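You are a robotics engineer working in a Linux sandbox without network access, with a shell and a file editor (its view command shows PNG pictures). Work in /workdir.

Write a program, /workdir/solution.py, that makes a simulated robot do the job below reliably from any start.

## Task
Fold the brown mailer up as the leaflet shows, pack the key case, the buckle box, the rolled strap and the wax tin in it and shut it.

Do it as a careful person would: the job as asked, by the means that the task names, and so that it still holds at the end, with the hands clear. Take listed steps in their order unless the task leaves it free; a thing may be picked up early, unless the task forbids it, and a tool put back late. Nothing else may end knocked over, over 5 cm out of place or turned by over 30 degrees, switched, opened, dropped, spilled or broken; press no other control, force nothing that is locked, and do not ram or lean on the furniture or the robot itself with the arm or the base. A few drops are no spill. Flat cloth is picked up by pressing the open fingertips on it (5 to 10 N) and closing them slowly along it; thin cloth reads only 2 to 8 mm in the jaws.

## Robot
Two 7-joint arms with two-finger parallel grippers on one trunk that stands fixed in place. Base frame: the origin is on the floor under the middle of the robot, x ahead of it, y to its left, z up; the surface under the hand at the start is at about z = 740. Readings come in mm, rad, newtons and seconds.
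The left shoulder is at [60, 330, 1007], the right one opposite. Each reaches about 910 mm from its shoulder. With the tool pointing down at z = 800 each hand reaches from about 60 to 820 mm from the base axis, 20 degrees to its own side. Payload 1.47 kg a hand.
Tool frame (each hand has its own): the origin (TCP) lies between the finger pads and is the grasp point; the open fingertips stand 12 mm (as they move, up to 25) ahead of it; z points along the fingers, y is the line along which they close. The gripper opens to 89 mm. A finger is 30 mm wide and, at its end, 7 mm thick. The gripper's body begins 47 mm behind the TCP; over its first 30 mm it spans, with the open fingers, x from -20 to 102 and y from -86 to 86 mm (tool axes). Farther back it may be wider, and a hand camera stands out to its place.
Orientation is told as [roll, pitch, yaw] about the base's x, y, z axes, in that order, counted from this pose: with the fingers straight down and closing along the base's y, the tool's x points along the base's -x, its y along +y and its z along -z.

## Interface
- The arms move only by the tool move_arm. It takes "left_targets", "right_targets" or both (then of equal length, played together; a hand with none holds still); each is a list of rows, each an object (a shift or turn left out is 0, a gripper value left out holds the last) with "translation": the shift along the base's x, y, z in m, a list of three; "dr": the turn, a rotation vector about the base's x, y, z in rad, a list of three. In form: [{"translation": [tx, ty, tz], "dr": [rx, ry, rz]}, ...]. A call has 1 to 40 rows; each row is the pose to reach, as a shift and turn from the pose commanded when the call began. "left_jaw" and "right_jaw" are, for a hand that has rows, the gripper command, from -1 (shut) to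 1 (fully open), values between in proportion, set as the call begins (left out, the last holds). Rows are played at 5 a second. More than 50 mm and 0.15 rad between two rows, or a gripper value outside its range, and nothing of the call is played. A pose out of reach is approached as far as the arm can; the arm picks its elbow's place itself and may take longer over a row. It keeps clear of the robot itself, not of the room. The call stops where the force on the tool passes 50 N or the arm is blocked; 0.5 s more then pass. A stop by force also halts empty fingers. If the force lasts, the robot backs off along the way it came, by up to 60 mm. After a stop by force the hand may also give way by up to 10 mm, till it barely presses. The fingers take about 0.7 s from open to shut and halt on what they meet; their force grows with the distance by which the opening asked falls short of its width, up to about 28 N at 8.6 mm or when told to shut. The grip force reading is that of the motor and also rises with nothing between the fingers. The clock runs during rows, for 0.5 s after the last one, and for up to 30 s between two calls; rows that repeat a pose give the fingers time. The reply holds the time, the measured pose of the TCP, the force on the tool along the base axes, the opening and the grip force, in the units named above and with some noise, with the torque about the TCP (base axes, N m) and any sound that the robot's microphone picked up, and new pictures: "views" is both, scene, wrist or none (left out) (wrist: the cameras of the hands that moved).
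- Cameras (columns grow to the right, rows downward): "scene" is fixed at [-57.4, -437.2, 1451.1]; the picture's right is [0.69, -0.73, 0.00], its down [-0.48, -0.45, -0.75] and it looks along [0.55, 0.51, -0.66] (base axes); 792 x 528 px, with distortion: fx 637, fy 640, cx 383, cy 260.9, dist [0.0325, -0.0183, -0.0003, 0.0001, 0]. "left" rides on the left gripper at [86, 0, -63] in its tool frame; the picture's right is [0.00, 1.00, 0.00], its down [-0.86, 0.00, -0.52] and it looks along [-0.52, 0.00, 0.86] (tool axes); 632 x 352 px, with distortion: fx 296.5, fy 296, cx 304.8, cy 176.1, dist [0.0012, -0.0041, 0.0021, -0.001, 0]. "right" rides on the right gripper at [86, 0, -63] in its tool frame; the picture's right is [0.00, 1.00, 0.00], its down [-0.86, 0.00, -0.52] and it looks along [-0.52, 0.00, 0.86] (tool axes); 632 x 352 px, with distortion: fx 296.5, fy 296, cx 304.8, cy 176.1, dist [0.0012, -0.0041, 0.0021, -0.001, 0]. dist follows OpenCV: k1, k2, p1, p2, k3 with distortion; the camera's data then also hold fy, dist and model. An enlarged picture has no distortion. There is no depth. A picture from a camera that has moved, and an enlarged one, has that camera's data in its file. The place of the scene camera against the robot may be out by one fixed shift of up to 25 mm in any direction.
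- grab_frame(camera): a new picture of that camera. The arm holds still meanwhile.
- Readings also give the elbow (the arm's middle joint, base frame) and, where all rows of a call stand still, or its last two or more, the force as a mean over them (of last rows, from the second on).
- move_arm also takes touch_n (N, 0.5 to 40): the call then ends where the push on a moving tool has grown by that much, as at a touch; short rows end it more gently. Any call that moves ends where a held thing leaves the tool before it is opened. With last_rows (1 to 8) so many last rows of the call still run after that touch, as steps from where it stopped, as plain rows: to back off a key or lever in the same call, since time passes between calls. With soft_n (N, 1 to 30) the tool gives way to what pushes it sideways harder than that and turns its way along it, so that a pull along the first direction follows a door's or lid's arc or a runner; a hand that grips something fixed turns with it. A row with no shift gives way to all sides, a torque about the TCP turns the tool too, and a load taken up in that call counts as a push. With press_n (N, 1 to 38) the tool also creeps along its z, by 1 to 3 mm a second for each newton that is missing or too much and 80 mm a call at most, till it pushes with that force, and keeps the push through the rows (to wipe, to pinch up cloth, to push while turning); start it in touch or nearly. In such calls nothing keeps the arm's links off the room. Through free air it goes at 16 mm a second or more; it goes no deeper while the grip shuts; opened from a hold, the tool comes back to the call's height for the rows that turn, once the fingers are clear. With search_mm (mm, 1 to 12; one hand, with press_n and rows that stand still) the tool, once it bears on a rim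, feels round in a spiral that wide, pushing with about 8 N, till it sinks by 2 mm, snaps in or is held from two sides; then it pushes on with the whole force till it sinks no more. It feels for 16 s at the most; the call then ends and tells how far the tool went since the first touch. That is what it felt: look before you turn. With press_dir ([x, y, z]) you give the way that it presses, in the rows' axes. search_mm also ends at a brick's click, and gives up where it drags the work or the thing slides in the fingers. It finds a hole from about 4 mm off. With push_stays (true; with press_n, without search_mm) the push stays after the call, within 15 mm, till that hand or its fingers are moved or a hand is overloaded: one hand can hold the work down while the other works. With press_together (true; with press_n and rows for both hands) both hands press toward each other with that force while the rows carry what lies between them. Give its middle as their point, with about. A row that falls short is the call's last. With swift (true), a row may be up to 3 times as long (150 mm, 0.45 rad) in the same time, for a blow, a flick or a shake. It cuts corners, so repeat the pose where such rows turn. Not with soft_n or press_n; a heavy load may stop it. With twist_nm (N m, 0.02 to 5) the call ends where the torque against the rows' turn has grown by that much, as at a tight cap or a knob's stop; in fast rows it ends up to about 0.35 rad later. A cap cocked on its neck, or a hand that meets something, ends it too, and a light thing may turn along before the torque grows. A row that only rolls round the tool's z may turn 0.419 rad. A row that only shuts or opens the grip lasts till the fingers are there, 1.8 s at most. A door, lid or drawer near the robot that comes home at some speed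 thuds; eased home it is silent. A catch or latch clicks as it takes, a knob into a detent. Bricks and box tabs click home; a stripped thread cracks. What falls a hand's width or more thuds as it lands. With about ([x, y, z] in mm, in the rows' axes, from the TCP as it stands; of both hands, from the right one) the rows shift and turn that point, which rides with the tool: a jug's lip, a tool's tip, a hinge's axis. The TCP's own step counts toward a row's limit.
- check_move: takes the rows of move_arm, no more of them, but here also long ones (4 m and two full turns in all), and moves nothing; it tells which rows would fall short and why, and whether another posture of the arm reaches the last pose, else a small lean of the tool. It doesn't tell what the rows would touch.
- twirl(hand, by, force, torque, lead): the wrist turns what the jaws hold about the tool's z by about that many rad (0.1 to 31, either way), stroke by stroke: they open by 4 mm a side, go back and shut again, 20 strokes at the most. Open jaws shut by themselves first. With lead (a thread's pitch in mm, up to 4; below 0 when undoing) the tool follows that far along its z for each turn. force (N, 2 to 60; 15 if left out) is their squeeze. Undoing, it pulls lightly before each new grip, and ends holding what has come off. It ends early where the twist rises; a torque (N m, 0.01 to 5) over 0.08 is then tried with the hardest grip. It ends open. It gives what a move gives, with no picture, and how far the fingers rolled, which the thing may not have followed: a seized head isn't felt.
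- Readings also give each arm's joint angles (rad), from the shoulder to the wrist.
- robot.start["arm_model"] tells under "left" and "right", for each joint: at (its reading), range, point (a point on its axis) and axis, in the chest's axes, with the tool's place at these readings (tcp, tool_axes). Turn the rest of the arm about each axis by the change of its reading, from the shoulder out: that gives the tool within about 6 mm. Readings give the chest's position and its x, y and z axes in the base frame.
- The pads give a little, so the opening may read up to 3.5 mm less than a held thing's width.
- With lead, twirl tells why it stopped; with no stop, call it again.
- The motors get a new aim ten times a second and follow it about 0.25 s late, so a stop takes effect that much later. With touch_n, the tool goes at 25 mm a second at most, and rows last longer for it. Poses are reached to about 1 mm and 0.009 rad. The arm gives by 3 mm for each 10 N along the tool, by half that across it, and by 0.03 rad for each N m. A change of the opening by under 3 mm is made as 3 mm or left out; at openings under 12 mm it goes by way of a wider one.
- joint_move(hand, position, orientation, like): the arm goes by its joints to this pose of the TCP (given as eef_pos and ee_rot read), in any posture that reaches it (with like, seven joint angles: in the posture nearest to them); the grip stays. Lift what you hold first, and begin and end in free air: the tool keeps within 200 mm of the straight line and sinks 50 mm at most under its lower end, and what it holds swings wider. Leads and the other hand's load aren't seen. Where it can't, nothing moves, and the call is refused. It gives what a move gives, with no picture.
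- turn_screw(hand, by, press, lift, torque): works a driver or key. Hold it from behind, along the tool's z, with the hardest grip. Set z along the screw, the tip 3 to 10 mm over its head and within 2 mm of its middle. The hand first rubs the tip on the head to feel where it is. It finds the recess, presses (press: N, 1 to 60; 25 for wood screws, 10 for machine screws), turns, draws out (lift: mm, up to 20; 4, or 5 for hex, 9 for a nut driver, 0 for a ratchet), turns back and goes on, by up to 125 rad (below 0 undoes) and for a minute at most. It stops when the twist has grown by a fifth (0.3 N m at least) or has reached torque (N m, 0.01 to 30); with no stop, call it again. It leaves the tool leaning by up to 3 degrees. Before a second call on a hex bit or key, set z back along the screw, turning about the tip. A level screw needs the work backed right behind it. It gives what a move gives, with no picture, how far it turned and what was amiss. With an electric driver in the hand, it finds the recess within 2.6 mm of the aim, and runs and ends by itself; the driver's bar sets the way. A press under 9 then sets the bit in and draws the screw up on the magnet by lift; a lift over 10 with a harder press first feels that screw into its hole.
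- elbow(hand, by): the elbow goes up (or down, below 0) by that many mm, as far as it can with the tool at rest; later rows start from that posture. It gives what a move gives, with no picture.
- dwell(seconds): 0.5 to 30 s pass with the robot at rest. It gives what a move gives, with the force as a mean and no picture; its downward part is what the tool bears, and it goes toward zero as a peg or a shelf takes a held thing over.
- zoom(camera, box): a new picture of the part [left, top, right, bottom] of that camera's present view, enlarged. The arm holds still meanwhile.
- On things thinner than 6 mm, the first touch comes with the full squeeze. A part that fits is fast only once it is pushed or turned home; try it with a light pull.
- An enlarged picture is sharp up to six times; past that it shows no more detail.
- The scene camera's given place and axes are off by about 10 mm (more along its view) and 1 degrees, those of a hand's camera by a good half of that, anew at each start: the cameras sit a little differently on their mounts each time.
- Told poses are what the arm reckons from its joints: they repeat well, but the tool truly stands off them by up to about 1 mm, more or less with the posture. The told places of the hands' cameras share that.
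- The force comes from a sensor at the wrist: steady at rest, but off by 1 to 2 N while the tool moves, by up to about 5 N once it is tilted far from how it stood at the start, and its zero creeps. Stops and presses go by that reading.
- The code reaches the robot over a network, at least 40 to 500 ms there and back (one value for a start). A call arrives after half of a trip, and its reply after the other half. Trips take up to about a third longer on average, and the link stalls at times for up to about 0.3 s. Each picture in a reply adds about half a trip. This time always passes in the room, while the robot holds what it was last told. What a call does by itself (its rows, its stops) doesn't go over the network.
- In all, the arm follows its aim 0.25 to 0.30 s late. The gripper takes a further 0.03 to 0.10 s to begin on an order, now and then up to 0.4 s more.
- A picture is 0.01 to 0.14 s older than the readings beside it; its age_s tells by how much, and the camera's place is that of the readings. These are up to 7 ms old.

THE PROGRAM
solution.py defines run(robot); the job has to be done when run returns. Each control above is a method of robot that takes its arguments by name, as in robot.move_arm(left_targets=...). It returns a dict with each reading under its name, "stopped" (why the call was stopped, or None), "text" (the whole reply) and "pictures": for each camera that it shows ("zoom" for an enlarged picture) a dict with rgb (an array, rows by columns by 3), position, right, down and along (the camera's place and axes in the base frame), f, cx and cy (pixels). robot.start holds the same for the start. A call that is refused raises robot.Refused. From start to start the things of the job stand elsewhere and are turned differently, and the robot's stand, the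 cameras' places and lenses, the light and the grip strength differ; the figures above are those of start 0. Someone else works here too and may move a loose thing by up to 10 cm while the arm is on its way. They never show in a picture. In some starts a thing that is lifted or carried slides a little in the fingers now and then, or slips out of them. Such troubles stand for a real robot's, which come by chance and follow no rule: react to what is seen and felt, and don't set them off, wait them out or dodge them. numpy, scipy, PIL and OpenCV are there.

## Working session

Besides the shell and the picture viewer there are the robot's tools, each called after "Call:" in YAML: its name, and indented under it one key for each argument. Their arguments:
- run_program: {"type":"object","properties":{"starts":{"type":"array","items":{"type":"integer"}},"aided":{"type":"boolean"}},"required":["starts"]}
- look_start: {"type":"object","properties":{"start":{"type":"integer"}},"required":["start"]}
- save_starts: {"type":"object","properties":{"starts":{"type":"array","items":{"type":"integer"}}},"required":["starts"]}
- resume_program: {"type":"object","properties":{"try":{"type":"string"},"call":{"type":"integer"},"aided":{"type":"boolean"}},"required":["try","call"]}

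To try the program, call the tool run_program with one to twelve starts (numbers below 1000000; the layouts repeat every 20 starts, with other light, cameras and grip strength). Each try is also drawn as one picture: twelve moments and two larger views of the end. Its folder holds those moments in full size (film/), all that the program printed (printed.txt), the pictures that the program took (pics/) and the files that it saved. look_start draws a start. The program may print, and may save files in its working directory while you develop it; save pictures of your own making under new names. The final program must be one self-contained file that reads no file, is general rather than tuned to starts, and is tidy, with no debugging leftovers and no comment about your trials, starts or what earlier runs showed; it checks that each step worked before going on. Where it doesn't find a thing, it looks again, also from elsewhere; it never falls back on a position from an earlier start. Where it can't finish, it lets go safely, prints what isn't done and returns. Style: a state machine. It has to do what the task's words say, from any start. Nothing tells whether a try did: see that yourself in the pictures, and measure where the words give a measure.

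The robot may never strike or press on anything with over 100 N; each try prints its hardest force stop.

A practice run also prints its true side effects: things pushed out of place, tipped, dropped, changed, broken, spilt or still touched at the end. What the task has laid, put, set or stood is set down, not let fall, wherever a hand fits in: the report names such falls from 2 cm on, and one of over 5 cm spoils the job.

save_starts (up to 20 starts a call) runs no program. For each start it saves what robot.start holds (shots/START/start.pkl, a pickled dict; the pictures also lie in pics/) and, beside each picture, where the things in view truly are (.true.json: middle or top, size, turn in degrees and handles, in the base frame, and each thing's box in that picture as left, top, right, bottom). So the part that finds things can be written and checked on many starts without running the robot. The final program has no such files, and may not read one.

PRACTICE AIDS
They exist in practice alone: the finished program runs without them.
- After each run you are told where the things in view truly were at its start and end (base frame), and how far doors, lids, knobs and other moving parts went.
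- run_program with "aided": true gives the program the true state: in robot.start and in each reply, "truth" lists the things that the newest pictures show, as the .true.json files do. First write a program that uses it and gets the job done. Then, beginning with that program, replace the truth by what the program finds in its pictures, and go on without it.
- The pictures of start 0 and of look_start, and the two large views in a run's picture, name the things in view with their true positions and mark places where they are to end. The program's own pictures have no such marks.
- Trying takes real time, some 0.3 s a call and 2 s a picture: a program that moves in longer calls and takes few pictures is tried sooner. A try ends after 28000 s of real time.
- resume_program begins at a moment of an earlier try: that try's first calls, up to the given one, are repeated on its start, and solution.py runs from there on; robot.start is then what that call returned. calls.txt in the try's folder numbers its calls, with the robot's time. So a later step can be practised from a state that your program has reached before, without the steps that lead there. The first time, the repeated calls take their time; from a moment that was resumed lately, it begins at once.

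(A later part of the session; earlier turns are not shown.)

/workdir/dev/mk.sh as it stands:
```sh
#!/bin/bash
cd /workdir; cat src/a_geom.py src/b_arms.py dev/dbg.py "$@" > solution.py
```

```bash
cd /workdir; cat src/b_arms.py; cat dev/c1.py; cat dev/t8.py; cat dev/dbg.py
```

```text
# ---------------------------------------------------------------- the arms


class Trouble(Exception):
    """A step did not work."""


class ArmModel:
    """One arm's kinematics, used to ask for a posture with the elbow upright."""

    def __init__(self, start, side):
        model = start["arm_model"][HAND[side]]
        chest = Pose(start["chest position"], np.array(start["chest axes"], float).T)
        self.at, self.range = np.array(model["at"]), np.array(model["range"])
        self.points, self.axes = chest(model["point"]), np.array(model["axis"]) @ chest.R.T
        self.axes /= np.linalg.norm(self.axes, axis=1)[:, None]
        self.tool = chest @ Pose(model["tcp"], Rotation.from_matrix(np.array(model["tool_axes"]).T).as_matrix())

    def forward(self, joints):
        """The tool's pose and its Jacobian (lengths in units of 300 mm)."""
        moved, points, axes = Pose(), [], []
        turns = Rotation.from_rotvec(self.axes * (joints - self.at)[:, None]).as_matrix()
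        for point, axis, R in zip(self.points, self.axes, turns):
            points.append(moved(point))
            axes.append(moved.R @ axis)
            moved = moved @ Pose(point - R @ point, R)
        tool = moved @ self.tool
        return tool, np.hstack([np.cross(axes, tool.p - np.array(points)) / 300, axes]).T

    @staticmethod
    def strain(joints):
        """How far each joint is from where it leaves the arm most freedom."""
        return joints * vec(0, 0, 0.7, 0, 0.3, 0, 0) + 2 * np.eye(7)[6] * (joints[6] - np.clip(joints[6], -2.2, 2.2))

    def solve(self, goal, joints, relax=0):
        """The joints that reach `goal`, after `relax` steps of easing the posture, and by how much they miss it."""
        for count in range(relax + 8):
            tool, J = self.forward(joints)
            error = np.append((goal.p - tool.p) / 300, Rotation.from_matrix(goal.R @ tool.R.T).as_rotvec())
            inverse = J.T @ np.linalg.inv(J @ J.T + 1e-4 * np.eye(6))
            change = inverse @ error - (count < relax) * 0.6 * (np.eye(7) - inverse @ J) @ self.strain(joints)
            joints = np.clip(joints + change * min(1, 0.4 / (np.abs(change).max() + 1e-9)),
                             self.range[:, 0] + 0.05, self.range[:, 1] - 0.05)
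        return joints, 300 * np.linalg.norm(error)

    def posture(self, pose, then):
        """Joints for `pose` from which a straight move to `then` ends in an easy posture."""
        found = [self.solve(then, vec(0.6, 0.1, 0, 1.6, 0, 1.3, roll), 50) for roll in (-2.5, 0, 2.5)]
        joints = min(found, key=lambda f: f[1] + np.abs(self.strain(f[0])).sum())[0]
        for part in sweep(0, 1, 0.125):
            joints = self.solve(then.towards(pose, part), joints)[0]
        return joints


class Arms:
    """Moves the hands through poses given in the base frame."""

    ROWS = 40
    JOINT_GIVE = vec(0.9, 0.85, 1.45, 1.3, 0.5, 1.5, 4) / 1000  # rad per N m

    def __init__(self, robot):
        self.robot = robot
        self.last = robot.start
        self.aim = {side: self.pose(side) for side in HAND}
        self.model = {side: ArmModel(robot.start, side) for side in HAND}

    def read(self, side, name):
        return self.last[f"{HAND[side]}_{name}"]

    def pose(self, side):
        return Pose(self.read(side, "eef_pos"), Rotation.from_euler("xyz", self.read(side, "ee_rot")).as_matrix()
                    @ TOOL_DOWN)

    def force(self, side):
        return np.array(self.last.get(f"{HAND[side]}_mean force", self.read(side, "force")), float)

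    def opening(self, side):
        return self.read(side, "gripper_width")

    def settle(self, side):
        """Takes the measured pose for the commanded one; right where the hand bears no load."""
        self.aim[side] = self.pose(side)

    def bearing(self, side, pose, force):
        """The pose to command so that the yielding arm stands at `pose` with its fingertips exerting `force`."""
        along = pose.R[:, 2]
        J = self.model[side].forward(np.array(self.read(side, "joint angles")))[1] * vec(*[0.3] * 3, 1, 1, 1)[:, None]
        give = J @ (self.JOINT_GIVE * (J.T @ np.append(force, np.cross(0.024 * along, force))))
        shift = 1000 * give[:3] + 0.14 * force + 0.16 * along * (along @ force)
        return Pose(pose.p + shift, Rotation.from_rotvec(give[3:]).as_matrix() @ pose.R)

    def press(self, side, pose, force):
        """Sets the fingertips down at `pose` from just above it and makes them exert `force`."""
        self.move({side: [pose + Z * 12, pose + Z * 3]}, hold=1)
        free = self.force(side)
        self.move({side: self.bearing(side, pose, 0.8 * force)}, step=5, hold=1)
        self.move({side: self.bearing(side, self.aim[side], force + self.force(side) - free)}, step=5, hold=1)

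    def dwell(self, seconds):
        self.last = self.robot.dwell(seconds=seconds)

    def swing_to(self, side, pose, then):
        """Goes to a pose in free air by the joints, in a posture fit for working at `then`."""
        self.last = self.robot.joint_move(
            hand=HAND[side], position=pose.p.tolist(), like=self.model[side].posture(pose, then).tolist(),
            orientation=Rotation.from_matrix(pose.R @ TOOL_DOWN).as_euler("xyz").tolist())
        self.settle(side)

    def move(self, ways, jaws=None, step=40.0, hold=0, **options):
        """Plays `ways` (side: a pose, or a list of poses) with rows of at most `step` mm and `hold` rows at rest."""
        ways = {side: way if isinstance(way, list) else [way] for side, way in ways.items()}
        rows = {side: [] for side in ways}
        at = {side: self.aim[side] for side in ways}
        for leg in range(max(map(len, ways.values()))):
            goal = {side: way[min(leg, len(way) - 1)] for side, way in ways.items()}
            need = [max(np.linalg.norm(goal[side].p - at[side].p) / step,
                        Rotation.from_matrix(goal[side].R @ at[side].R.T).magnitude() / 0.14) for side in ways]
            count = max(1, int(np.ceil(max(need) - 1e-6)))
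            for side in ways:
                rows[side] += [at[side].towards(goal[side], (row + 1) / count) for row in range(count)]
            at = goal
        for side in ways:
            rows[side] += [at[side]] * hold
        for first in range(0, len(rows[side]), self.ROWS):
            self.play({side: way[first:first + self.ROWS] for side, way in rows.items()}, jaws or {}, options)
            if self.last["stopped"]:
                break

    def play(self, rows, jaws, options):
        call = dict(options)
        for side, way in rows.items():
            start = self.aim[side]
            call[HAND[side] + "_targets"] = [
                {"translation": ((pose.p - start.p) / 1000).tolist(),
                 "dr": Rotation.from_matrix(pose.R @ start.R.T).as_rotvec().tolist()} for pose in way]
            if side in jaws:
                call[HAND[side] + "_jaw"] = float(np.clip(jaws[side] / 44.5 - 1, -1, 1))
        self.last = self.robot.move_arm(**call)
        for side, way in rows.items():
            self.aim[side] = way[-1]
            short = f"{HAND[side]} hand out of reach" in self.last["text"]
            if self.last["stopped"] or (short and np.linalg.norm(self.pose(side).p - way[-1].p) > 2):
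                self.settle(side)

def holder(x,y,towards,tilt,camera):
    """closed fingers standing on the card"""
    P=fingers(vec(x,y,0),lean(towards,tilt),camera)
    r=tip_reach(0); low=min(P([(a*u,b*v,r-w) for a in(1,-1) for b in(1,-1) for u,v,w in((15.5,7,0),(8.5,13,8))])[:,2])
    return P+Z*(CARD-low)
def ready(A,F,goals,jaws):
    '''up and out to each hand's own side, round by the joints, and in to above the goal'''
    def post(s,R): return Pose(F(vec(-30,s*270,170)),R)
    A.move({s:[Pose(np.append(A.aim[s].p[:2],max(A.aim[s].p[2],F.p[2]+130)),A.aim[s].R),post(s,A.aim[s].R)] for s in goals},jaws={s:jaws[s] for s in goals})
    for s,g in goals.items(): A.swing_to(s,post(s,(F@g).R),F@g)
    A.move({s:[F@Pose(np.append(g.p[:2],max(g.p[2],130)),g.R),F@g] for s,g in goals.items()})
def pry(robot,A,side,pose,inward,along,grip,resist,last,step,ease=1.0):
    '''friction lift: pose(a), inward(a) = direction of the grip force, along(a) = way the edge goes'''
    start=pose(0); off=-inward(0)*8
    A.move({side:[start+off+Z*10,start+off+Z*2]},step=8,hold=1); free=A.force(side)
    extra=0
    def push(a,down=0): return A.bearing(side,pose(a),(grip*np.interp(a,[18,40],[1,ease])+extra)*inward(a)+resist*min(a/15,1)*along(a)-Z*down)
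    A.move({side:[start+off*.7-Z*1.5,push(0,2.5),push(step/2)]},step=4,hold=2)
    extra=float(np.clip(grip+(A.force(side)-free)@inward(0),-3,6)); print('extra',round(extra,1))
    A.move({side:[push(a) for a in sweep(0,last,step)]},hold=2)
    f=free-A.force(side); print('grip %.1f lift %.1f'%(f@inward(last),f@along(last)))
    if f@inward(last)<1.5 and getattr(robot.r,'fake',0) is not True: raise Trouble('no lift')
W=60
def back_pad(a,r=171.5,drop=0,back=6):
    yaw=np.degrees(np.arctan(0.355*max(cos(a),0))); n=turn(Z,yaw)@X
    p=vec(64+r*cos(a)+1.5*sin(a),116,1.5+r*sin(a)-1.5*cos(a))
    up=turn(X,-np.interp(a,[20,70],[0,15]))@lean(n,back)
    return fingers(p-up*drop,up,turn(Z,yaw)@Y,W,n)
def back_wall(robot,A,F):
    robot.tag='BW'
    hold=holder(-35,0,vec(-1,-0.3,0),25,vec(0.3,1,0))
    ready(A,F,{LEFT:back_pad(0,180)+Z*10,RIGHT:hold+Z*14},{LEFT:W,RIGHT:0})
    A.press(RIGHT,F@hold,F.R@vec(2,0,-28))
    pry(robot,A,LEFT,lambda a:F@back_pad(a,171),lambda a:-F.R@vec(cos(a),0.3,sin(a)),lambda a:F.R@vec(-sin(a),0,cos(a)),6,1.5,52,1.5,0.75)
    robot.expect(back=43,lid=12)
    A.dwell(3)
    robot.expect(back=16,lid=2)
    A.move({LEFT:[F@back_pad(a,np.interp(a,[14,26,44],[180,171,168])) for a in sweep(52,14,4)]+[F@back_pad(10,176,22,15)]},hold=2)
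    def over(a): return F@back_pad(a,170,np.interp(a,[20,100],[22,16]),np.interp(a,[40,90,150],[15,6,14]))
    robot.expect(back=100,lid=10)
    A.move({LEFT:[over(b) for b in sweep(10,106,3)]},hold=10)
    robot.expect(back=50,lid=2)
    A.move({LEFT:[over(b) for b in sweep(106,38,6)]})
    side=holder(-15,-198,-Y,15,X)
    A.move({RIGHT:[F@hold+Z*5,F@hold+Z*20,F@(hold+vec(-20,-198,20)),F@side+Z*20]},step=30)
    A.press(RIGHT,F@side,-Z*28)
    robot.expect(back=133,lid=8)
    A.move({LEFT:[over(b) for b in sweep(38,138,3.2)]},hold=1)
    A.dwell(8)
    robot.expect(back=76,lid=2)
    A.move({LEFT:[over(b) for b in sweep(138,60,6)]},hold=1)
    A.move({LEFT:over(60)+F.R@vec(0,130,30),RIGHT:[F@side+Z*5,F@side+Z*60]})
def front_pad(a,r=62,drop=0,back=7):
    p=vec(-64-r*cos(a)-1.5*sin(a),-42,1.5+r*sin(a)-1.5*cos(a))
    up=turn(X,np.interp(a,[30,90],[0,10]))@lean(-X,back)
    return fingers(p-up*drop,up,-Y,W,-X)
def front_wall(robot,A,F):
    robot.tag='FW'
    hold=holder(2,50,Y,20,Y)
    ready(A,F,{LEFT:hold+Z*14,RIGHT:front_pad(0,70)+Z*10},{LEFT:0,RIGHT:W})
    A.press(LEFT,F@hold,F.R@vec(-6,0,-32))
    pry(robot,A,RIGHT,lambda a:F@front_pad(a),lambda a:F.R@vec(cos(a),0,-sin(a)),lambda a:F.R@vec(sin(a),0,cos(a)),13,4,48,2)
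    robot.expect(front=46)
    A.dwell(3)
    robot.expect(front=20)
    A.move({RIGHT:[F@front_pad(a,np.interp(a,[20,34,48],[70,61,59])) for a in sweep(48,20,4)]+[F@front_pad(16,68,13,20)]},hold=2)
    def over(a): return A.bearing(RIGHT,F@front_pad(a,62,np.interp(a,[20,100],[13,10]),20),F.R@vec(sin(a),0,cos(a))*4.5)
    robot.expect(front=100)
    A.move({RIGHT:[over(b) for b in sweep(16,98,3)]},hold=10)
    robot.expect(front=50)
    A.move({RIGHT:[over(b) for b in sweep(98,38,6)]})
    side=holder(16,148,Y,22,Y)
    A.move({LEFT:[F@hold+Z*5,F@hold+Z*15,F@side+Z*15]},step=25)
    A.press(LEFT,F@side,-Z*30)
    robot.expect(front=150)
    A.move({RIGHT:[over(b) for b in sweep(38,146,3)]},hold=1)
    A.dwell(8)
    robot.expect(front=88)
    A.move({RIGHT:[over(b) for b in sweep(146,62,8)]},hold=1)
    A.move({RIGHT:over(62)+Z*70,LEFT:F@side+Z*15})
    A.dwell(5)

def drag(robot,A,F,G):
    robot.tag='drag'
    way=1 if F.yaw>G.yaw else -1
    def foot(s,gap,z): return fingers(vec(s*way*(65+15.5+gap),s*(159.5+7+gap),z),Z,X)
    for s in HAND: A.swing_to(s,F@foot(s,8,200),F.towards(G,.5)@foot(s,8,0))
    A.move({s:F@foot(s,8,15) for s in HAND},jaws={LEFT:0,RIGHT:0})
    A.move({s:[F@foot(s,8,-1.5),F@foot(s,0.5,-1.5)] for s in HAND},step=5,hold=1)
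    A.move({s:[F.towards(G,f)@foot(s,0.5,-1.5) for f in sweep(0,1,0.1)] for s in HAND},step=15,hold=1)
    A.move({s:[G@foot(s,6,2),G@foot(s,6,60)] for s in HAND},step=20)
def floor_hold(s): return holder(-3,s*50,s*Y,20,s*Y)
def ears(robot,A,F,s):
    robot.tag='ears'
    def tip(way,g,r=42,gap=0):
        d=vec(-way*sin(g),s*cos(g),0); n=vec(way*cos(g),s*sin(g),0)
        out=turn(Z,s*max(way,0)*np.interp(g,[40,130],[0,32]))@(s*Y)
        P=fingers(vec(way*64,s*100,28)+d*r+n*(1.5+gap),lean(out,33),out)
        return P+P.R[:,:2]@(vec(15.5,8)*np.tanh(3*n@P.R[:,:2]))*vec(1,1,0)-Z*6
    for way,name in((-1,'front'),(1,'back')):
        key={f'{HAND[s]}_{name}_ear':0}; k=list(key)[0]
        if way==-1:
            ready(A,F,{s:tip(way,0,45,18),-s:floor_hold(-s)+Z*14},{LEFT:0,RIGHT:0})
            A.press(-s,F@floor_hold(-s),-Z*25)
        else:
            A.move({s:[F@(tip(way,0,45,18)+s*Y*60),F@tip(way,0,45,18)]})
        robot.expect(**{k:140})
        A.move({s:[F@tip(way,g) for g in sweep(-10,145,5)]},hold=2)
        A.dwell(7)
        robot.expect(**{k:80})
        A.move({s:[F@tip(way,g) for g in sweep(145,55,10)]+[F@(tip(way,55)+s*Y*60)]},hold=1)

def side_wall(robot,A,F,s):
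    robot.tag='side'; n=HAND[s]; out=s*Y
    def ex(o,t=0,i=0): robot.expect(**{n+'_outer':o,n+'_top':t,n+'_inner':i})
    def rim(a): return F@fingers(vec(-60-15.5,s*(103+102*cos(a)),102*sin(a)),Z,X)
    near=holder(-3,s*45,-out,18,-out)
    A.move({-s:[F@floor_hold(-s)+Z*15,F@near+Z*15]},step=25)
    ready(A,F,{s:F.inverse()@rim(0)+vec(-8,0,12)},{s:0})
    A.press(-s,F@near,F.R@vec(-3,0,-32))
    pry(robot,A,s,rim,lambda a:F.R@X,lambda a:F.R@vec(0,-s*sin(a),cos(a)),6.5,1.5,42,1.5)
    ex(40); A.dwell(3); ex(16)
    A.move({s:[A.bearing(s,rim(a),F.R@X*np.interp(a,[18,30],[0,5])) for a in sweep(42,18,4)]+[rim(18)-F.R@X*10]})
    def hand(u,z,tilt,w,finger,pitch=23): return F@fingers(vec(-14,s*u,z),turn(X,-s*tilt)@lean(-X,pitch),X,w,finger)
    def lift(a,r=113,w=0): return hand(103+r*cos(a)+9*sin(a)+4,1.5+r*sin(a)-9*cos(a),35,w,-out,np.interp(a,[20,70],[0,23]))
    A.move({s:[rim(18)+F.R@vec(-10,s*60,0),lift(11,150)],-s:[F@near+Z*10,F@floor_hold(-s)+Z*14]},step=25)
    A.press(-s,F@floor_hold(-s),-Z*25)
    ex(88); robot.expect(**{n+'_front_ear':90,n+'_back_ear':90})
    A.move({s:[lift(11)]+[lift(a) for a in sweep(11,88,4)]},step=15,hold=1)
    def roll(f): return hand(101-44*sin(f)+np.interp(f,[0,90],[13,0]),67+44*cos(f)+np.interp(f,[0,90],[0,7]),np.interp(f,[0,90],[35,30]),56,-out)
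    A.move({s:lift(88,w=56)},jaws={s:56},hold=1)
    ex(90,60,30)
    A.move({s:[roll(f) for f in sweep(0,90,5)]},hold=2)
    for (tilt,w,z,t,i) in ((18,48,40,70,38),(8,40,34,75,53),(0,30,28,80,68),(0,20,22,86,80),(0,0,22,90,90)):
        ex(90,t,i)
        A.move({s:hand(105 if w else 99.5,z,tilt,w,out)},jaws={s:w},step=4,hold=3)
    A.dwell(1)
    A.move({s:hand(99.5+12,22,0,24,out)},jaws={s:24},hold=2)
    A.move({s:hand(99.5+12,22,0,24,out)+Z*70})
    robot.grab_frame(camera=n)
def run(robot):
    robot=Spy(robot); A=Arms(robot); F=robot.frame()
    back_wall(robot,A,robot.frame())
    front_wall(robot,A,robot.frame())
    ears(robot,A,robot.frame(),LEFT)
    ears(robot,A,robot.frame(),RIGHT)
    side_wall(robot,A,robot.frame(),RIGHT)

# ---- development aids
import pickle
from PIL import Image
np.set_printoptions(precision=1, suppress=True, linewidth=200)
TN={'front wall':'front','back wall':'back','lid':'lid'}
def tname(n):
    n=n.replace('brown mailer ','')
    if n in TN: return TN[n]
    if 'tuck' in n: return 'tuck'
    return n.replace(' lid wing',' wing').replace(' outer wall',' outer').replace(' wall top',' top').replace(' inner wall',' inner')
class Spy:
    """wraps the robot, logs every call"""
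    def __init__(s,robot):
        s.r=robot; s.start=robot.start; s.Refused=robot.Refused; s.log=[]; s.ang={}; s.box=None; s.things={}; s.n=0; s.tag=''; s.quiet=False; s.short=0; s.cmd={}; s.want={}; s.line=(0,)
        s.note(robot.start,'start')
    def note(s,r,what):
        for t in r.get('truth',[]):
            if t['name']=='brown mailer': s.box=t
            elif 'now' in t: s.ang[tname(t['name'])]=t['now']
            else: s.things[t['name']]=t
        if 'left_eef_pos' not in r: return
        e={k:v for k,v in r.items() if k not in('pictures','truth','arm_model')}; e.update(cmd={h:(c.p,c.R) for h,c in s.cmd.items() if c is not None},ang=dict(s.ang),box=s.box,things=dict(s.things),n=s.n,tag=s.tag,what=what)
        s.log.append(e); pickle.dump(s.log,open('log.pkl','wb'))
        M=turn(Z,s.box['yaw']+90) if s.box else np.eye(3)
        f=lambda h:' '.join('%.0f'%v for v in np.array(r.get(h+'_mean force',r[h+'_force']))@M)
        prev=s.log[-2]['ang'] if len(s.log)>1 else {}
        ch=' '.join(f"{''.join(w[0] for w in k.split()).upper() if ' ' in k else k}={v:.0f}" for k,v in s.ang.items() if abs(v-prev.get(k,0))>1.5)
        bx=f"({s.box['centre'][0]:.0f},{s.box['centre'][1]:.0f},{s.box['centre'][2]-741.5:.0f}) {s.box['yaw']+90:.0f}/{s.box['tilt']}" if s.box else ''
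        ex=[l for l in r['text'].split('\n') if any(k in l for k in('out of reach','sound','heard','click','thud'))]
        if any('out of reach' in e for e in ex): s.short+=1
        line=(ch,bx,[np.round(np.array(r[h+'_force'])/3).tolist() for h in('left','right')]); same=line[1:]==s.line[1:] and not ch; s.line=line
        if (not s.quiet and not same) or ex or r.get('stopped'):
            print(f"{s.n} t{r['t']:.0f} {s.tag} L[{f('left')}]w{r['left_gripper_width']:.0f} R[{f('right')}]w{r['right_gripper_width']:.0f} {bx} {ch}",*(['STOP',r['stopped'][:110]] if r.get('stopped') else []),*[e.replace('out of reach, approached as far as the arm can','SHORT')[:150] for e in ex])
    def expect(s,**k):
        s.want=dict(s.want,**{n.replace('_',' '):v for n,v in k.items()})
    def angle(s,name):
        return s.want.get(name,0) if (getattr(s.r,'fake',0) is True) else s.ang[name]
    def frame(s,guess=None):
        if guess is not None and (getattr(s.r,'fake',0) is True):
            s.box=dict(s.box,centre=[*guess.p[:2],741.5],yaw=guess.yaw-90); s.r.r['truth']=[s.box]; return guess
        return level_pose(s.box['centre'][0],s.box['centre'][1],740,s.box['yaw']+90)
    def __getattr__(s,name):
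        f=getattr(s.r,name)
        def g(**k):
            if s.short>=2: raise RuntimeError('short twice')
            if (getattr(s.r,'fake',0) is True): s.r.want=s.want; s.r.tag=s.tag
            r=f(**k); s.n+=1
            for h in('left','right'):
                if name=='move_arm' and h+'_targets' in k and s.cmd.get(h) is not None:
                    w=k[h+'_targets'][-1]; s.cmd[h]=None if 'press_n' in k or 'soft_n' in k else Pose(s.cmd[h].p+1000*np.array(w['translation']),Rotation.from_rotvec(w['dr']).as_matrix()@s.cmd[h].R)
                if h+'_eef_pos' in r and (r.get('stopped') or (np.linalg.norm(r[h+'_force'])<1.0 and (s.cmd.get(h) is None or name=='joint_move'))): s.cmd[h]=Pose(r[h+'_eef_pos'],Rotation.from_euler('xyz',r[h+'_ee_rot']).as_matrix()@TOOL_DOWN)
            if name in('zoom','grab_frame'):
                q=s.quiet; s.quiet=True; s.note(r,name); s.quiet=q
                for c,p in r['pictures'].items():
                    pickle.dump(dict(p,box=s.box,ang=dict(s.ang),things=dict(s.things)),open(f'p{s.n:03d}_{c}.pkl','wb'))
            elif name!='check_move': s.note(r,name)
            return r
        return g
```

Call:
resume_program:
  try: "030_start11"
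  call: 6
  aided: true

```text
start 11: the program crashed; ended at 42 s after 10 calls; force stops 0; side effects: mailer is still touched; picture: runs/034_start11/film.png
truly, at the start (base frame, mm): brown mailer middle [425.0, 232.0, 741.0], turned -107.0 degrees; key case middle [456.0, -230.0, 758.0], turned 82.0 degrees; brown mailer inside top [428.0, 231.0, 743.0], turned -107.0 degrees; buckle box middle [547.0, -245.0, 759.0], turned 82.0 degrees; rolled strap middle [560.0, -149.0, 759.0], turned 82.0 degrees; wax tin middle [470.0, -130.0, 758.0], turned 82.0 degrees; spares board middle [513.0, -195.0, 744.0], turned 82.0 degrees; brown mailer back wall middle [516.0, 203.0, 741.0], turned to -0.0 degrees (shut 90.0, open 0.0); brown mailer right outer wall middle [384.0, 103.0, 741.0], turned to 0.0 degrees (shut 90.0, open 0.0); brown mailer front wall middle [334.0, 261.0, 741.0], turned to 0.0 degrees (shut 90.0, open 0.0); brown mailer right back ear middle [476.0, 81.0, 741.0], turned to 0.0 degrees (shut 90.0, open 0.0); brown mailer right front ear middle [296.0, 138.0, 741.0], turned to -0.0 degrees (shut 90.0, open 0.0); brown mailer right wall top middle [374.0, 70.0, 741.0], turned to 0.0 degrees (shut 90.0, open 0.0); brown mailer left outer wall middle [465.0, 361.0, 741.0], turned to 0.0 degrees (shut 90.0, open 0.0); brown mailer right inner wall middle [363.0, 37.0, 741.0], turned to 0.0 degrees (shut 90.0, open 0.0); brown mailer left back ear middle [553.0, 326.0, 741.0], turned to 0.0 degrees (shut 90.0, open 0.0)
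truly, at the end (base frame, mm): brown mailer middle [427.0, 232.0, 741.0], turned -72.0 degrees; brown mailer inside top [430.0, 233.0, 743.0], turned -72.0 degrees; brown mailer front wall middle [336.0, 203.0, 742.0], turned to 0.0 degrees (shut 90.0, open 0.0); brown mailer right front ear middle [376.0, 81.0, 742.0], turned to 0.0 degrees (shut 90.0, open 0.0); brown mailer right outer wall middle [468.0, 104.0, 742.0], turned to 0.0 degrees (shut 90.0, open 0.0); brown mailer back wall middle [518.0, 261.0, 744.0], turned to 5.0 degrees (shut 90.0, open 0.0); brown mailer left front ear middle [298.0, 326.0, 742.0], turned to 0.1 degrees (shut 90.0, open 0.0); brown mailer left outer wall middle [386.0, 361.0, 742.0], turned to 0.0 degrees (shut 90.0, open 0.0); brown mailer left lid wing middle [573.0, 400.0, 752.0], turned to 1.1 degrees (shut 90.0, open 0.0); brown mailer left back ear middle [477.0, 383.0, 744.0], turned to 0.0 degrees (shut 90.0, open 0.0); brown mailer right wall top middle [478.0, 70.0, 742.0], turned to 0.0 degrees (shut 90.0, open 0.0); brown mailer left wall top middle [375.0, 394.0, 742.0], turned to 0.0 degrees (shut 90.0, open 0.0); brown mailer right back ear middle [555.0, 138.0, 744.0], turned to 0.0 degrees (shut 90.0, open 0.0); brown mailer lid middle [607.0, 290.0, 752.0], turned to -0.7 degrees (shut 90.0, open 0.0); brown mailer right inner wall middle [489.0, 38.0, 742.0], turned to 0.0 degrees (shut 90.0, open 0.0); brown mailer left inner wall middle [365.0, 427.0, 742.0], turned to 0.0 degrees (shut 90.0, open 0.0)
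truly, parts that move: brown mailer back wall turns from 90 (shut) to 0 (open) degrees: -0 at the start, -0 to 5 on the way, 5 at the end; brown mailer right outer wall turns from 90 (shut) to 0 (open) degrees: 0 at the start, 0 to 0 on the way, 0 at the end; brown mailer front wall turns from 90 (shut) to 0 (open) degrees: 0 at the start, -0.1 to 0 on the way, 0 at the end; brown mailer right back ear turns from 90 (shut) to 0 (open) degrees: 0 at the start, 0 to 0 on the way, 0 at the end; brown mailer right front ear turns from 90 (shut) to 0 (open) degrees: -0 at the start, -0 to -0 on the way, 0 at the end; brown mailer right wall top turns from 90 (shut) to 0 (open) degrees: 0 at the start, 0 to 0 on the way, 0 at the end; brown mailer left outer wall turns from 90 (shut) to 0 (open) degrees: 0 at the start, 0 to 0 on the way, 0 at the end; brown mailer right inner wall turns from 90 (shut) to 0 (open) degrees: 0 at the start, 0 to 0 on the way, 0 at the end
0 t16  L[-0 -0 0]w0 R[-0 0 0]w0 (427,232,0) 18/0 
6 t30 BW L[-1 -0 0]w60 R[-1 -0 19]w0 (427,232,-0) 18/0 
7 t31 BW L[-0 -0 -0]w60 R[-2 1 29]w0 (427,232,-0) 18/0 
9 t34 BW L[7 2 -0]w62 R[-3 0 29]w0 (427,232,-0) 18/0 
extra -2.4
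10 t42 BW L[-0 -0 -0]w60 R[-2 1 29]w0 (427,232,-0) 18/0 back=5
grip 0.3 lift 0.2
Traceback (most recent call last):
  File "solution.py", line 488, in run
    back_wall(robot,A,robot.frame())
    ~~~~~~~~~^^^^^^^^^^^^^^^^^^^^^^^
  File "solution.py", line 379, in back_wall
    pry(robot,A,LEFT,lambda a:F@back_pad(a,171),lambda a:-F.R@vec(cos(a),0.3,sin(a)),lambda a:F.R@vec(-sin(a),0,cos(a)),6,1.5,52,1.5,0.75)
    ~~~^^^^^^^^^^^^^^^^^^^^^^^^^^^^^^^^^^^^^^^^^^^^^^^^^^^^^^^^^^^^^^^^^^^^^^^^^^^^^^^^^^^^^^^^^^^^^^^^^^^^^^^^^^^^^^^^^^^^^^^^^^^^^^^^^^^
  File "solution.py", line 367, in pry
    if f@inward(last)<1.5 and getattr(robot.r,'fake',0) is not True: raise Trouble('no lift')
                                                                     ^^^^^^^^^^^^^^^^^^^^^^^^
<run_path>.Trouble: no lift
```

```bash
cd /workdir; for r in 026 027 028 029 030 031 032 033; do echo == $r; head -c 1500 runs/${r}_*/printed.txt; done; cat dev/tip.py
```

```text
== 026
0 t16  L[-0 -0 0]w0 R[-0 -0 -0]w0 (426,232,0) 7/0 
1 t19 FW L[-0 -1 -0]w0 R[0 0 0]w50 (426,232,0) 7/0 
2 t20 FW L[-0 -0 0]w0 R[-0 -0 0]w50 (426,232,0) 7/0 
3 t22 FW L[2 1 37]w0 R[-0 0 0]w50 (426,232,-0) 7/0 
4 t25 FW L[3 2 36]w0 R[-15 -6 6]w53 (426,232,-0) 7/0 
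5 t26 FW L[-1 -0 2]w0 R[-1 -1 0]w50 (428,232,-0) 7/0  STOP stopped in row 4 (right hand): the held thing left the tool; the commanded pose is now the measured one
6 t30 FW L[-1 -0 4]w0 R[-0 -0 0]w50 (428,232,-0) 8/0 
7 t32 FW L[-1 -0 4]w0 R[-0 0 -0]w50 (428,232,-0) 8/0 
8 t34 FW L[-1 -0 4]w0 R[-0 0 0]w50 (428,232,-0) 8/0 
9 t35 FW L[-1 -0 3]w0 R[-0 -0 0]w50 (428,232,-0) 8/0 
10 t42 FW L[-1 -0 4]w0 R[-0 -0 0]w50 (428,232,-0) 8/0 
11 t45 FW L[-1 -0 3]w0 R[-0 0 0]w50 (428,232,-0) 8/0 
== 027
0 t16  L[-0 -0 0]w0 R[-0 -0 -0]w0 (426,232,0) 7/0 
1 t20 BW L[-0 -0 0]w60 R[0 0 0]w0 (426,232,0) 7/0 
2 t22 BW L[-0 -0 -0]w60 R[-0 -0 0]w0 (426,232,0) 7/0 
3 t24 BW L[-0 1 4]w61 R[-2 -3 11]w0 (426,232,-0) 7/0 
4 t25 BW L[-0 1 4]w61 R[-5 -7 21]w0 (426,233,-0) 7/0 
5 t27 BW L[9 1 1]w62 R[-6 -7 21]w0 (425,233,-0) 8/0 
6 t29 BW L[8 2 -0]w62 R[-6 -7 21]w0 (425,234,-0) 8/0 back=2 lid=2
7 t31 BW L[6 2 0]w62 R[-6 -7 21]w0 (425,234,-0) 8/0 back=5 lid=5
8 t33 BW L[6 2 0]w62 R[-6 -7 21]w0 (425,234,0) 8/0 back=9 lid=8
9 t36 BW L[3 2 -0]w61 R[-6 -7 21]w0 (425,234,2) 8/1 back=14 lid=12
10 t38 BW L[3 1 1]w61 R[-6 -6 21]w0 (425,234,0) 8/0 back=28
11 t40 BW L[3 1 3]w61 R[-5 -6 21]w0 (425,234,-0) 8/0 lid=41
12 t43 BW L[-1 -1 -0]w60 R[-5 -6 20]w0 (425,234,-0) 8/0 back=7
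13 t45 BW L[-1 -0 -0]w60 R[-5 -5 20]w0 (425,234,-0) 8/0 
14 t48 BW L[-0 -1 -0]w60 R[-5 -5 20]w0 (425,234,-0) 8/0 
15 t56 BW L[-0 -1 -0]w60 R[-4 -5 20]w0 (425,235,-0) 8/0 
16 t60 BW L[-0 -0 -0]w60 R[-4 -4 19]w0 (425,235,-0) 8/0 lid=13
17 t64 BW L[-1 -0 -0]w60 R[-4 -4 19]w0 (426,235,-0) 8/0 
== 028
0 t16  L[-0 -0 0]w0 R[-0 -0 -0]w0 (426,232,0) 7/0 
1 t20 BW L[-0 -0 0]w60 R[-0 -0 0]w0 (426,232,0) 7/0 
2 t22 BW L[-1 -0 -1]w60 R[0 0 0]w0 (426,232,0) 7/0 
3 t23 BW L[-1 -0 -0]w60 R[-0 -0 0]w0 (426,232,0) 7/0 
4 t24 BW L[-0 -0 0]w60 R[-2 -5 28]w0 (426,232,-0) 7/0 
5 t27 BW L[7 0 1]w62 R[-2 -6 28]w0 (426,232,-0) 7/0 
6 t34 BW L[3 1 1]w61 R[-2 -5 28]w0 (425,232,-0) 7/0 back=34 LW=2 lid=13
7 t38 BW L[3 2 1]w61 R[-2 -5 28]w0 (425,232,-0) 7/0 
8 t40 BW L[-0 -0 -0]w60 R[-2 -5 28]w0 (425,233,-0) 7/0 back=9 lid=-2
9 t45 BW L[2 0 0]w61 R[-2 -5 28]w0 (425,233,0) 8/0 back=42 LW=5 lid=10
10 t49 BW L[1 0 0]w60 R[-2 -5 28]w0 (425,233,-0) 8/0 back=89 LW=3
11 t52 BW L[1 -0 0]w60 R[-2 -4 28]w0 (425,233,-0) 8/0 back=116 LW=5
12 t55 BW L[6 -3 5]w62 R[-3 -5 28]w0 (425,233,0) 8/0 RBE=-2 back=136 LW=10 lid=5 tuck=-3
13 t64 BW L[5 -2 5]w62 R[-3 -4 27]w0 (425,233,-0) 8/0 
14 t68 BW L[-0 -0 -0]w60 R[-2 -4 28]w0 (425,233,-0) 8/0 back=77 LW=2 lid=1 tuck=-1
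15 t69 BW L[-0 -1 -1]w60 R[-1 -3 27]w0 (425,233,-0) 8/0 RBE=-1
16 t70 BW L[-0 -0 -0]w60 R[-1 -0 -0]w0 (425,232,-0) 8/0 
17 t78 FW L[0 -1 0]w0 R[-0 0 0]w60 (425,232,-0) 8/0 
18 t79 FW L[0 -0 -0]w0 R[0 0 0]w60 (425,232,-0) 8/0 
19 t80 FW L[-1 -0 0]w0 R[-0 0 0]w60 (425,232,-0) 8/0 
20 t82 FW L[-7 2 29]w0 R[-0 0 0]w60 (425,232,-0) 8/0 
21 t84 FW L[-1 -0 4]w0 R[-0 0 0]w60 (427,233,-0) 9/0  STOP stopped in row 9 (left hand): the force on the tool passed its limit at 50 N (the readings are from after the 
22 t90 FW L[0 -0 4]w0 R[-0 0 0]w60 (431,233,-0) 9/0 == 029
0 t82  L[-7 2 29]w0 R[-0 0 0]w60 (425,232,-0) 8/0 back=77
1 t82  L[-7 2 29]w0 R[-0 0 0]w60 (425,232,-0) 8/0 
2 t85  L[-7 2 29]w0 R[-0 0 0]w60 (425,232,-0) 8/0 
3 t87  L[-6 2 28]w0 R[-0 0 0]w60 (425,232,-0) 8/0 
4 t88  L[-6 2 28]w0 R[-3 -1 0]w61 (425,232,-0) 8/0 
5 t90  L[-6 1 28]w0 R[-4 -0 -0]w61 (425,232,-0) 8/0 
6 t91  L[-6 3 36]w0 R[-7 -1 1]w60 (427,233,-0) 8/0  STOP stopped in row 3 (left hand): the force on the tool passed its limit at 50 N (the readings are from after the 
7 t92  L[-0 -0 2]w0 R[-3 0 3]w61 (431,233,-0) 9/0 
8 t98  L[-0 -0 3]w0 R[-0 0 0]w60 (432,233,-0) 10/0 
== 030
0 t0  L[0 0 0]w89 R[0 0 0]w89 (425,232,-0) -17/0 
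1 t3 drag L[-0 -0 -0]w89 R[0 0 0]w89 (425,232,-0) -17/0 
2 t8 drag L[-0 -0 -0]w89 R[0 0 0]w89 (425,232,-0) -17/0 
3 t10 drag L[-0 -1 0]w0 R[0 0 0]w0 (425,232,-0) -17/0 
4 t12 drag L[-2 0 3]w0 R[1 -2 3]w0 (425,232,-0) -17/0 
5 t14 drag L[1 1 4]w0 R[-1 -2 4]w0 (427,232,0) 18/0 
6 t16 drag L[-0 -0 0]w0 R[-0 0 0]w0 (427,232,0) 18/0 
Traceback (most recent call last):
  File "solution.py", line 454, in run
    back_wall(robot,A,robot.frame(G))
                      ~~~~~~~~~~~^^^
  File "solution.py", line 326, in frame
    s.box=dict(s.box,centre=[*guess.p[:2],741.5],yaw=guess.yaw-90); s.r.r['truth']=[s.box]; return guess
                                                                    ~~~~~^^^^^^^^^
TypeError: 'function' object does not support item assignment
== 031
Traceback (most recent call last):
  File "solution.py", line 453, in run
    robot=Spy(robot); A=Arms(robot); F=robot.frame()
  File "solution.py", line 302, in __init__
    s.note(robot.start,'start')
    ~~~~~~^^^^^^^^^^^^^^^^^^^^^
  File "solution.py", line 318, in note
    line=(ch,bx,[np.round(np.array(r[h+'_force'])/3).tolist() for h in('left','right')]); same=line[1:]==getattr(s,'line',line[:1])[1:] and not ch; s.line=line
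                                                                                                         ~~~~~~~~~~~~~~~~~~~~~~~~~~^^^^
TypeError: 'function' object is not subscriptable
== 032
0 t16  L[-0 -0 0]w0 R[-0 0 0]w0 (427,232,0) 18/0 
6 t30 BW L[-1 -0 -0]w60 R[-1 -0 19]w0 (427,232,-0) 18/0 
7 t31 BW L[-1 -0 -0]w60 R[-3 -0 28]w0 (427,232,-0) 18/0 
8 t33 BW L[8 1 1]w62 R[-3 -1 28]w0 (427,232,-0) 18/0 
9 t41 BW L[3 1 2]w61 R[-3 -1 28]w0 (426,233,-0) 18/0 back=42 LW=4 lid=14
10 t45 BW L[3 1 2]w61 R[-3 -0 28]w0 (426,233,-0) 18/0 
11 t48 BW L[-1 -0 0]w60 R[-3 -0 28]w0 (426,233,-0) 18/0 back=12 LW=1 lid=-1
12 t57 BW L[0 0 0]w60 R[-3 -0 28]w0 (427,233,-0) 18/0 back=103 LW=5 lid=8
14 t61 BW L[-1 -0 -0]w60 R[-3 -0 28]w0 (427,233,-0) 18/0 back=49 LW=1 lid=1
15 t66 BW L[-1 -0 -0]w60 R[-0 0 0]w0 (426,232,-0) 18/0 
17 t68 BW L[-1 -0 -0]w60 R[-2 -1 20]w0 (426,232,0) 18/0 
18 t70 BW L[-1 -0 -0]w60 R[-1 0 29]w0 (426,232,0) 18/0 
19 t78 BW L[1 1 1]w61 R[-1 0 29]w0 (425,232,0) 18/0 RBE=-6 LW=12 lid=30
21 t90 BW L[-1 -0 -0]w60 R[-1 0 29]w0 (425,232,0) 18/0 RBE=-1 back=76 LW=2 lid=14
22 t92 BW L[-1 -0 -0]w60 R[-0 0 -0]w0 (425,232,0) 18/0 
28 t104 FW L[-2 2 28]w0 R[-0 -0 0]w60 (425,232,-0) 18/0 
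29 t105 FW L[3 0 29]w0 R[-0 0 0]w60 (425,232,-0) 18/0 
30 t107 FW L[4 0 29]w0 R[-7 0 3]w62 (425,232,-0) 18/0 
31 t113 FW L[4 -0 29]w0 R[-0 0 0]w60 (426,232,-0) 18/0 
Traceback (most recent call last):
  File "solution.py", line 455, in run
    front_wall(robot,A,robot.frame(== 033
0 t105  L[3 0 29]w0 R[-0 0 0]w60 (425,232,-0) 18/0 back=76 lid=14
0 [-10.2  -0.7   2.3] [-125.6  -43.2    0.6] 0.0 [ 3.9  0.2 28.4]
(1, 13) [-9.9 -1.2  0.1] [-124.9  -43.7    1. ] 0.4 [ 4.3  0.3 28.3]
(3, 13) [-9.3 -1.1  0. ] [-124.6  -44.     3.6] 2.8 [ 4.4  0.4 28.2]
(6, 13) [-9.  -0.9 -0.8] [-124.3  -44.1    6.4] 5.4 [ 4.4  0.4 28.2]
(10, 13) [-9.  -1.3 -1.2] [-123.4  -44.5   11. ] 9.6 [ 4.5  0.4 28.1]
(15, 13) [-8.7 -1.6 -2.1] [-122.1  -44.4   15.7] 13.9 [ 4.7  0.4 28. ]
(20, 12) [-0.1  0.2  0.3] [-113.1  -43.4   24.4] 0.0 [ 4.4  0.3 28.4]
(20, 10) [-0.3  0.3  0.2] [-115.   -43.3   24.4] 0.0 [ 4.4  0.4 28.4]
(20, 8) [-0.2  0.2  0.2] [-116.2  -43.3   24.5] 0.0 [ 4.3  0.3 28.4]
(20, 6) [-0.1  0.2  0.1] [-117.   -41.9   24.7] 0.0 [ 4.2  0.3 28.4]
(20, 5) [-0.1  0.2  0. ] [-117.1  -41.9   24.7] 0.0 [ 4.2  0.3 28.4]
(20, 4) [-0.2  0.2  0.1] [-118.4  -41.8   24.9] 0.0 [ 4.2  0.4 28.5]
(20, 3) [-0.2  0.2  0.1] [-118.3  -41.8   24.9] 0.0 [ 4.1  0.4 28.4]
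(20, 2) [-0.4  0.2 -0. ] [-119.5  -41.4   24.5] 0.0 [ 4.1  0.3 28.4]
import sys,glob,pickle
exec(open('/workdir/src/a_geom.py').read()); exec(open('/workdir/dev/dbg.py').read())
run=sorted(glob.glob('/workdir/runs/%s*'%sys.argv[1]))[-1]; log={e['n']:e for e in pickle.load(open(run+'/log.pkl','rb'))}
for n in map(int,sys.argv[3:]):
    e=log[n]; b=e['box']; F=level_pose(b['centre'][0],b['centre'][1],740,b['yaw']+90)
    for h in {'L':['left'],'R':['right'],'B':['left','right']}[sys.argv[2]]:
        T=F.inverse()@Pose(e[h+'_eef_pos'],Rotation.from_euler('xyz',e[h+'_ee_rot']).as_matrix()@TOOL_DOWN); w=e[h+'_gripper_width']
        print(n,h[0],'w',w,'ff',e[h+'_finger_force'],'tips',T(vec(0,w/2,tip_reach(w))),T(vec(0,-w/2,tip_reach(w))),'z',np.round(T.R[:,2],2).tolist(),'F',np.array(e[h+'_force'])@F.R,'M',np.round(np.array(e[h+'_moment'])@F.R,2).tolist())
```

```bash
cd /workdir; sed -i 's/,6,1.5,52,1.5,0.75)/,8.5,1.5,52,1.5,0.8)/' dev/c1.py; dev/mk.sh dev/c1.py dev/t8.py; grep -c . solution.py
```

```text
418
```

Call:
resume_program:
  try: "030_start11"
  call: 6
  aided: true

```text
start 11: the program ran to its end; ended at 323 s after 102 calls; force stops 0; side effects: mailer is still touched; mailer right inner is still touched; picture: runs/035_start11/film.png
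truly, at the start (base frame, mm): brown mailer middle [425.0, 232.0, 741.0], turned -107.0 degrees; key case middle [456.0, -230.0, 758.0], turned 82.0 degrees; brown mailer inside top [428.0, 231.0, 743.0], turned -107.0 degrees; buckle box middle [547.0, -245.0, 759.0], turned 82.0 degrees; rolled strap middle [560.0, -149.0, 759.0], turned 82.0 degrees; wax tin middle [470.0, -130.0, 758.0], turned 82.0 degrees; spares board middle [513.0, -195.0, 744.0], turned 82.0 degrees; brown mailer back wall middle [516.0, 203.0, 741.0], turned to -0.0 degrees (shut 90.0, open 0.0); brown mailer right outer wall middle [384.0, 103.0, 741.0], turned to 0.0 degrees (shut 90.0, open 0.0); brown mailer front wall middle [334.0, 261.0, 741.0], turned to 0.0 degrees (shut 90.0, open 0.0); brown mailer right back ear middle [476.0, 81.0, 741.0], turned to 0.0 degrees (shut 90.0, open 0.0); brown mailer right front ear middle [296.0, 138.0, 741.0], turned to -0.0 degrees (shut 90.0, open 0.0); brown mailer right wall top middle [374.0, 70.0, 741.0], turned to 0.0 degrees (shut 90.0, open 0.0); brown mailer left outer wall middle [465.0, 361.0, 741.0], turned to 0.0 degrees (shut 90.0, open 0.0); brown mailer right inner wall middle [363.0, 37.0, 741.0], turned to 0.0 degrees (shut 90.0, open 0.0); brown mailer left back ear middle [553.0, 326.0, 741.0], turned to 0.0 degrees (shut 90.0, open 0.0)
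truly, at the end (base frame, mm): brown mailer middle [431.0, 229.0, 741.0], turned -68.0 degrees; key case middle [456.0, -230.0, 758.0], turned 82.0 degrees; brown mailer inside top [435.0, 231.0, 743.0], turned -68.0 degrees; buckle box middle [547.0, -245.0, 759.0], turned 82.0 degrees; rolled strap middle [560.0, -149.0, 759.0], turned 82.0 degrees; wax tin middle [470.0, -130.0, 758.0], turned 82.0 degrees; brown mailer right inner wall middle [471.0, 132.0, 815.0], turned to 71.4 degrees (shut 90.0, open 0.0); brown mailer left front ear middle [353.0, 310.0, 776.0], turned to 80.3 degrees (shut 90.0, open 0.0); brown mailer left back ear middle [431.0, 343.0, 777.0], turned to 79.9 degrees (shut 90.0, open 0.0); brown mailer right wall top middle [482.0, 106.0, 800.0], turned to 26.0 degrees (shut 90.0, open 0.0); brown mailer left outer wall middle [379.0, 354.0, 742.0], turned to 0.2 degrees (shut 90.0, open 0.0); brown mailer right front ear middle [433.0, 118.0, 776.0], turned to 82.4 degrees (shut 90.0, open 0.0); brown mailer right outer wall middle [476.0, 120.0, 769.0], turned to 61.3 degrees (shut 90.0, open 0.0); brown mailer front wall middle [367.0, 203.0, 772.0], turned to 80.0 degrees (shut 90.0, open 0.0); brown mailer back wall middle [497.0, 256.0, 772.0], turned to 77.3 degrees (shut 90.0, open 0.0); brown mailer right back ear middle [510.0, 150.0, 777.0], turned to 83.2 degrees (shut 90.0, open 0.0)
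truly, parts that move: brown mailer back wall turns from 90 (shut) to 0 (open) degrees: -0 at the start, -0 to 102.6 on the way, 77.3 at the end; brown mailer right outer wall turns from 90 (shut) to 0 (open) degrees: 0 at the start, 0 to 93.2 on the way, 61.3 at the end; brown mailer front wall turns from 90 (shut) to 0 (open) degrees: 0 at the start, -0.1 to 142.7 on the way, 80 at the end; brown mailer right back ear turns from 90 (shut) to 0 (open) degrees: 0 at the start, -2.2 to 141.1 on the way, 83.2 at the end; brown mailer right front ear turns from 90 (shut) to 0 (open) degrees: -0 at the start, -13.6 to 137.1 on the way, 82.4 at the end; brown mailer right wall top turns from 90 (shut) to 0 (open) degrees: 0 at the start, -0.7 to 47.6 on the way, 26 at the end; brown mailer left outer wall turns from 90 (shut) to 0 (open) degrees: 0 at the start, -0.2 to 0.2 on the way, 0.2 at the end; brown mailer right inner wall turns from 90 (shut) to 0 (open) degrees: 0 at the start, 0 to 109.3 on the way, 71.4 at the end
/0 
52 t177 ears L[-1 -0 -1]w0 R[-3 -1 20]w0 (437,235,-0) 24/0 
53 t178 ears L[-1 -0 -1]w0 R[-1 0 27]w0 (437,235,-0) 24/0 
54 t186 ears L[-0 0 -0]w0 R[-1 1 26]w0 (437,235,-0) 24/0 LFE=140
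56 t196 ears L[-1 -0 -0]w0 R[-0 1 25]w0 (437,235,-0) 24/0 LFE=83
57 t198 ears L[-1 -0 -1]w0 R[-1 1 26]w0 (437,235,-0) 24/0 
58 t205 ears L[-1 1 0]w0 R[-1 0 26]w0 (437,235,-0) 24/0 LBE=136
60 t216 ears L[-0 0 -1]w0 R[-1 0 26]w0 (437,235,-0) 24/0 LFE=80 back=74 LBE=80
61 t219 ears L[-0 -0 -1]w0 R[-0 0 0]w0 (434,232,0) 23/0 
64 t224 ears L[-0 0 -0]w0 R[-0 -0 0]w0 (435,232,-0) 23/0 back=72
66 t226 ears L[-3 2 22]w0 R[-0 0 -0]w0 (435,232,-0) 23/0 
67 t227 ears L[1 -0 23]w0 R[-0 0 0]w0 (435,232,-0) 23/0 
68 t235 ears L[1 -0 23]w0 R[0 -0 0]w0 (435,232,-0) 23/0 front=84 RFE=137
70 t245 ears L[1 -0 23]w0 R[-0 0 0]w0 (435,232,-0) 23/0 RFE=81
72 t254 ears L[1 -0 23]w0 R[-1 -1 0]w0 (435,232,-0) 23/0 RBE=141 back=75
74 t265 ears L[0 -0 23]w0 R[-0 0 0]w0 (435,232,-0) 23/0 RBE=83
75 t267 side L[-1 -0 -0]w0 R[-0 0 0]w0 (434,231,-0) 23/0 
80 t276 side L[-2 -0 27]w0 R[-0 0 0]w0 (434,231,-0) 23/0 
81 t277 side L[2 -0 31]w0 R[-0 0 0]w0 (434,231,-0) 23/0 
83 t280 side L[3 -0 31]w0 R[-5 1 -0]w0 (434,231,-0) 23/0 
extra 1.9
84 t287 side L[3 -0 31]w0 R[-7 -0 -0]w0 (434,231,-0) 23/0 RT=3 RI=2 RO=42
grip 6.7 lift 0.7
85 t290 side L[3 -0 31]w0 R[-7 0 -0]w0 (434,231,-0) 24/0 
86 t292 side L[2 -1 31]w0 R[-0 0 0]w0 (434,231,-0) 24/0 RT=1 RO=19
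87 t295 side L[-1 -0 -1]w0 R[-0 0 -0]w0 (433,231,-0) 23/0 
89 t298 side L[-3 2 20]w0 R[-0 0 0]w0 (433,231,-0) 23/0 
90 t298 side L[-1 0 26]w0 R[-0 0 0]w0 (433,231,-0) 23/0 
91 t304 side L[-1 0 27]w0 R[0 -1 -0]w0 (433,231,-0) 23/0 RBE=86 RT=6 RI=5 RO=81 front=80 RFE=88
93 t310 side L[-1 0 26]w0 R[0 -2 4]w57 (433,232,-0) 23/0 RBE=103 RT=48 RI=37 RO=93 RFE=109
94 t311 side L[-0 0 26]w0 R[-0 -2 8]w50 (433,232,-0) 23/0 RBE=97 RT=31 RI=80 RFE=102
95 t313 side L[0 0 25]w0 R[-5 -2 20]w46 (433,232,-0) 23/0 RBE=93 RT=22 RI=99 RFE=96
96 t315 side L[0 -0 25]w0 R[-4 0 28]w46 (433,232,-0) 23/0 RBE=89 RI=106 RO=89 RFE=89
97 t316 side L[0 -0 25]w0 R[-7 4 34]w46 (433,232,-0) 24/0 RI=107
98 t318 side L[0 -0 25]w0 R[-4 7 31]w44 (433,232,-0) 24/0 RT=26
99 t320 side L[0 -0 25]w0 R[-4 7 30]w42 (433,232,-0) 24/0 RT=29
100 t322 side L[0 -0 25]w0 R[-10 0 34]w28 (433,232,-0) 24/0 RBE=91 RT=33
101 t323 side L[-2 1 2]w0 R[-0 0 0]w23 (431,229,-0) 22/0 RBE=83 RT=26 RI=71 RO=61 RFE=82 STOP stopped in row 2 (right hand): the held thing left the tool; the commanded pose is now the measured one
```

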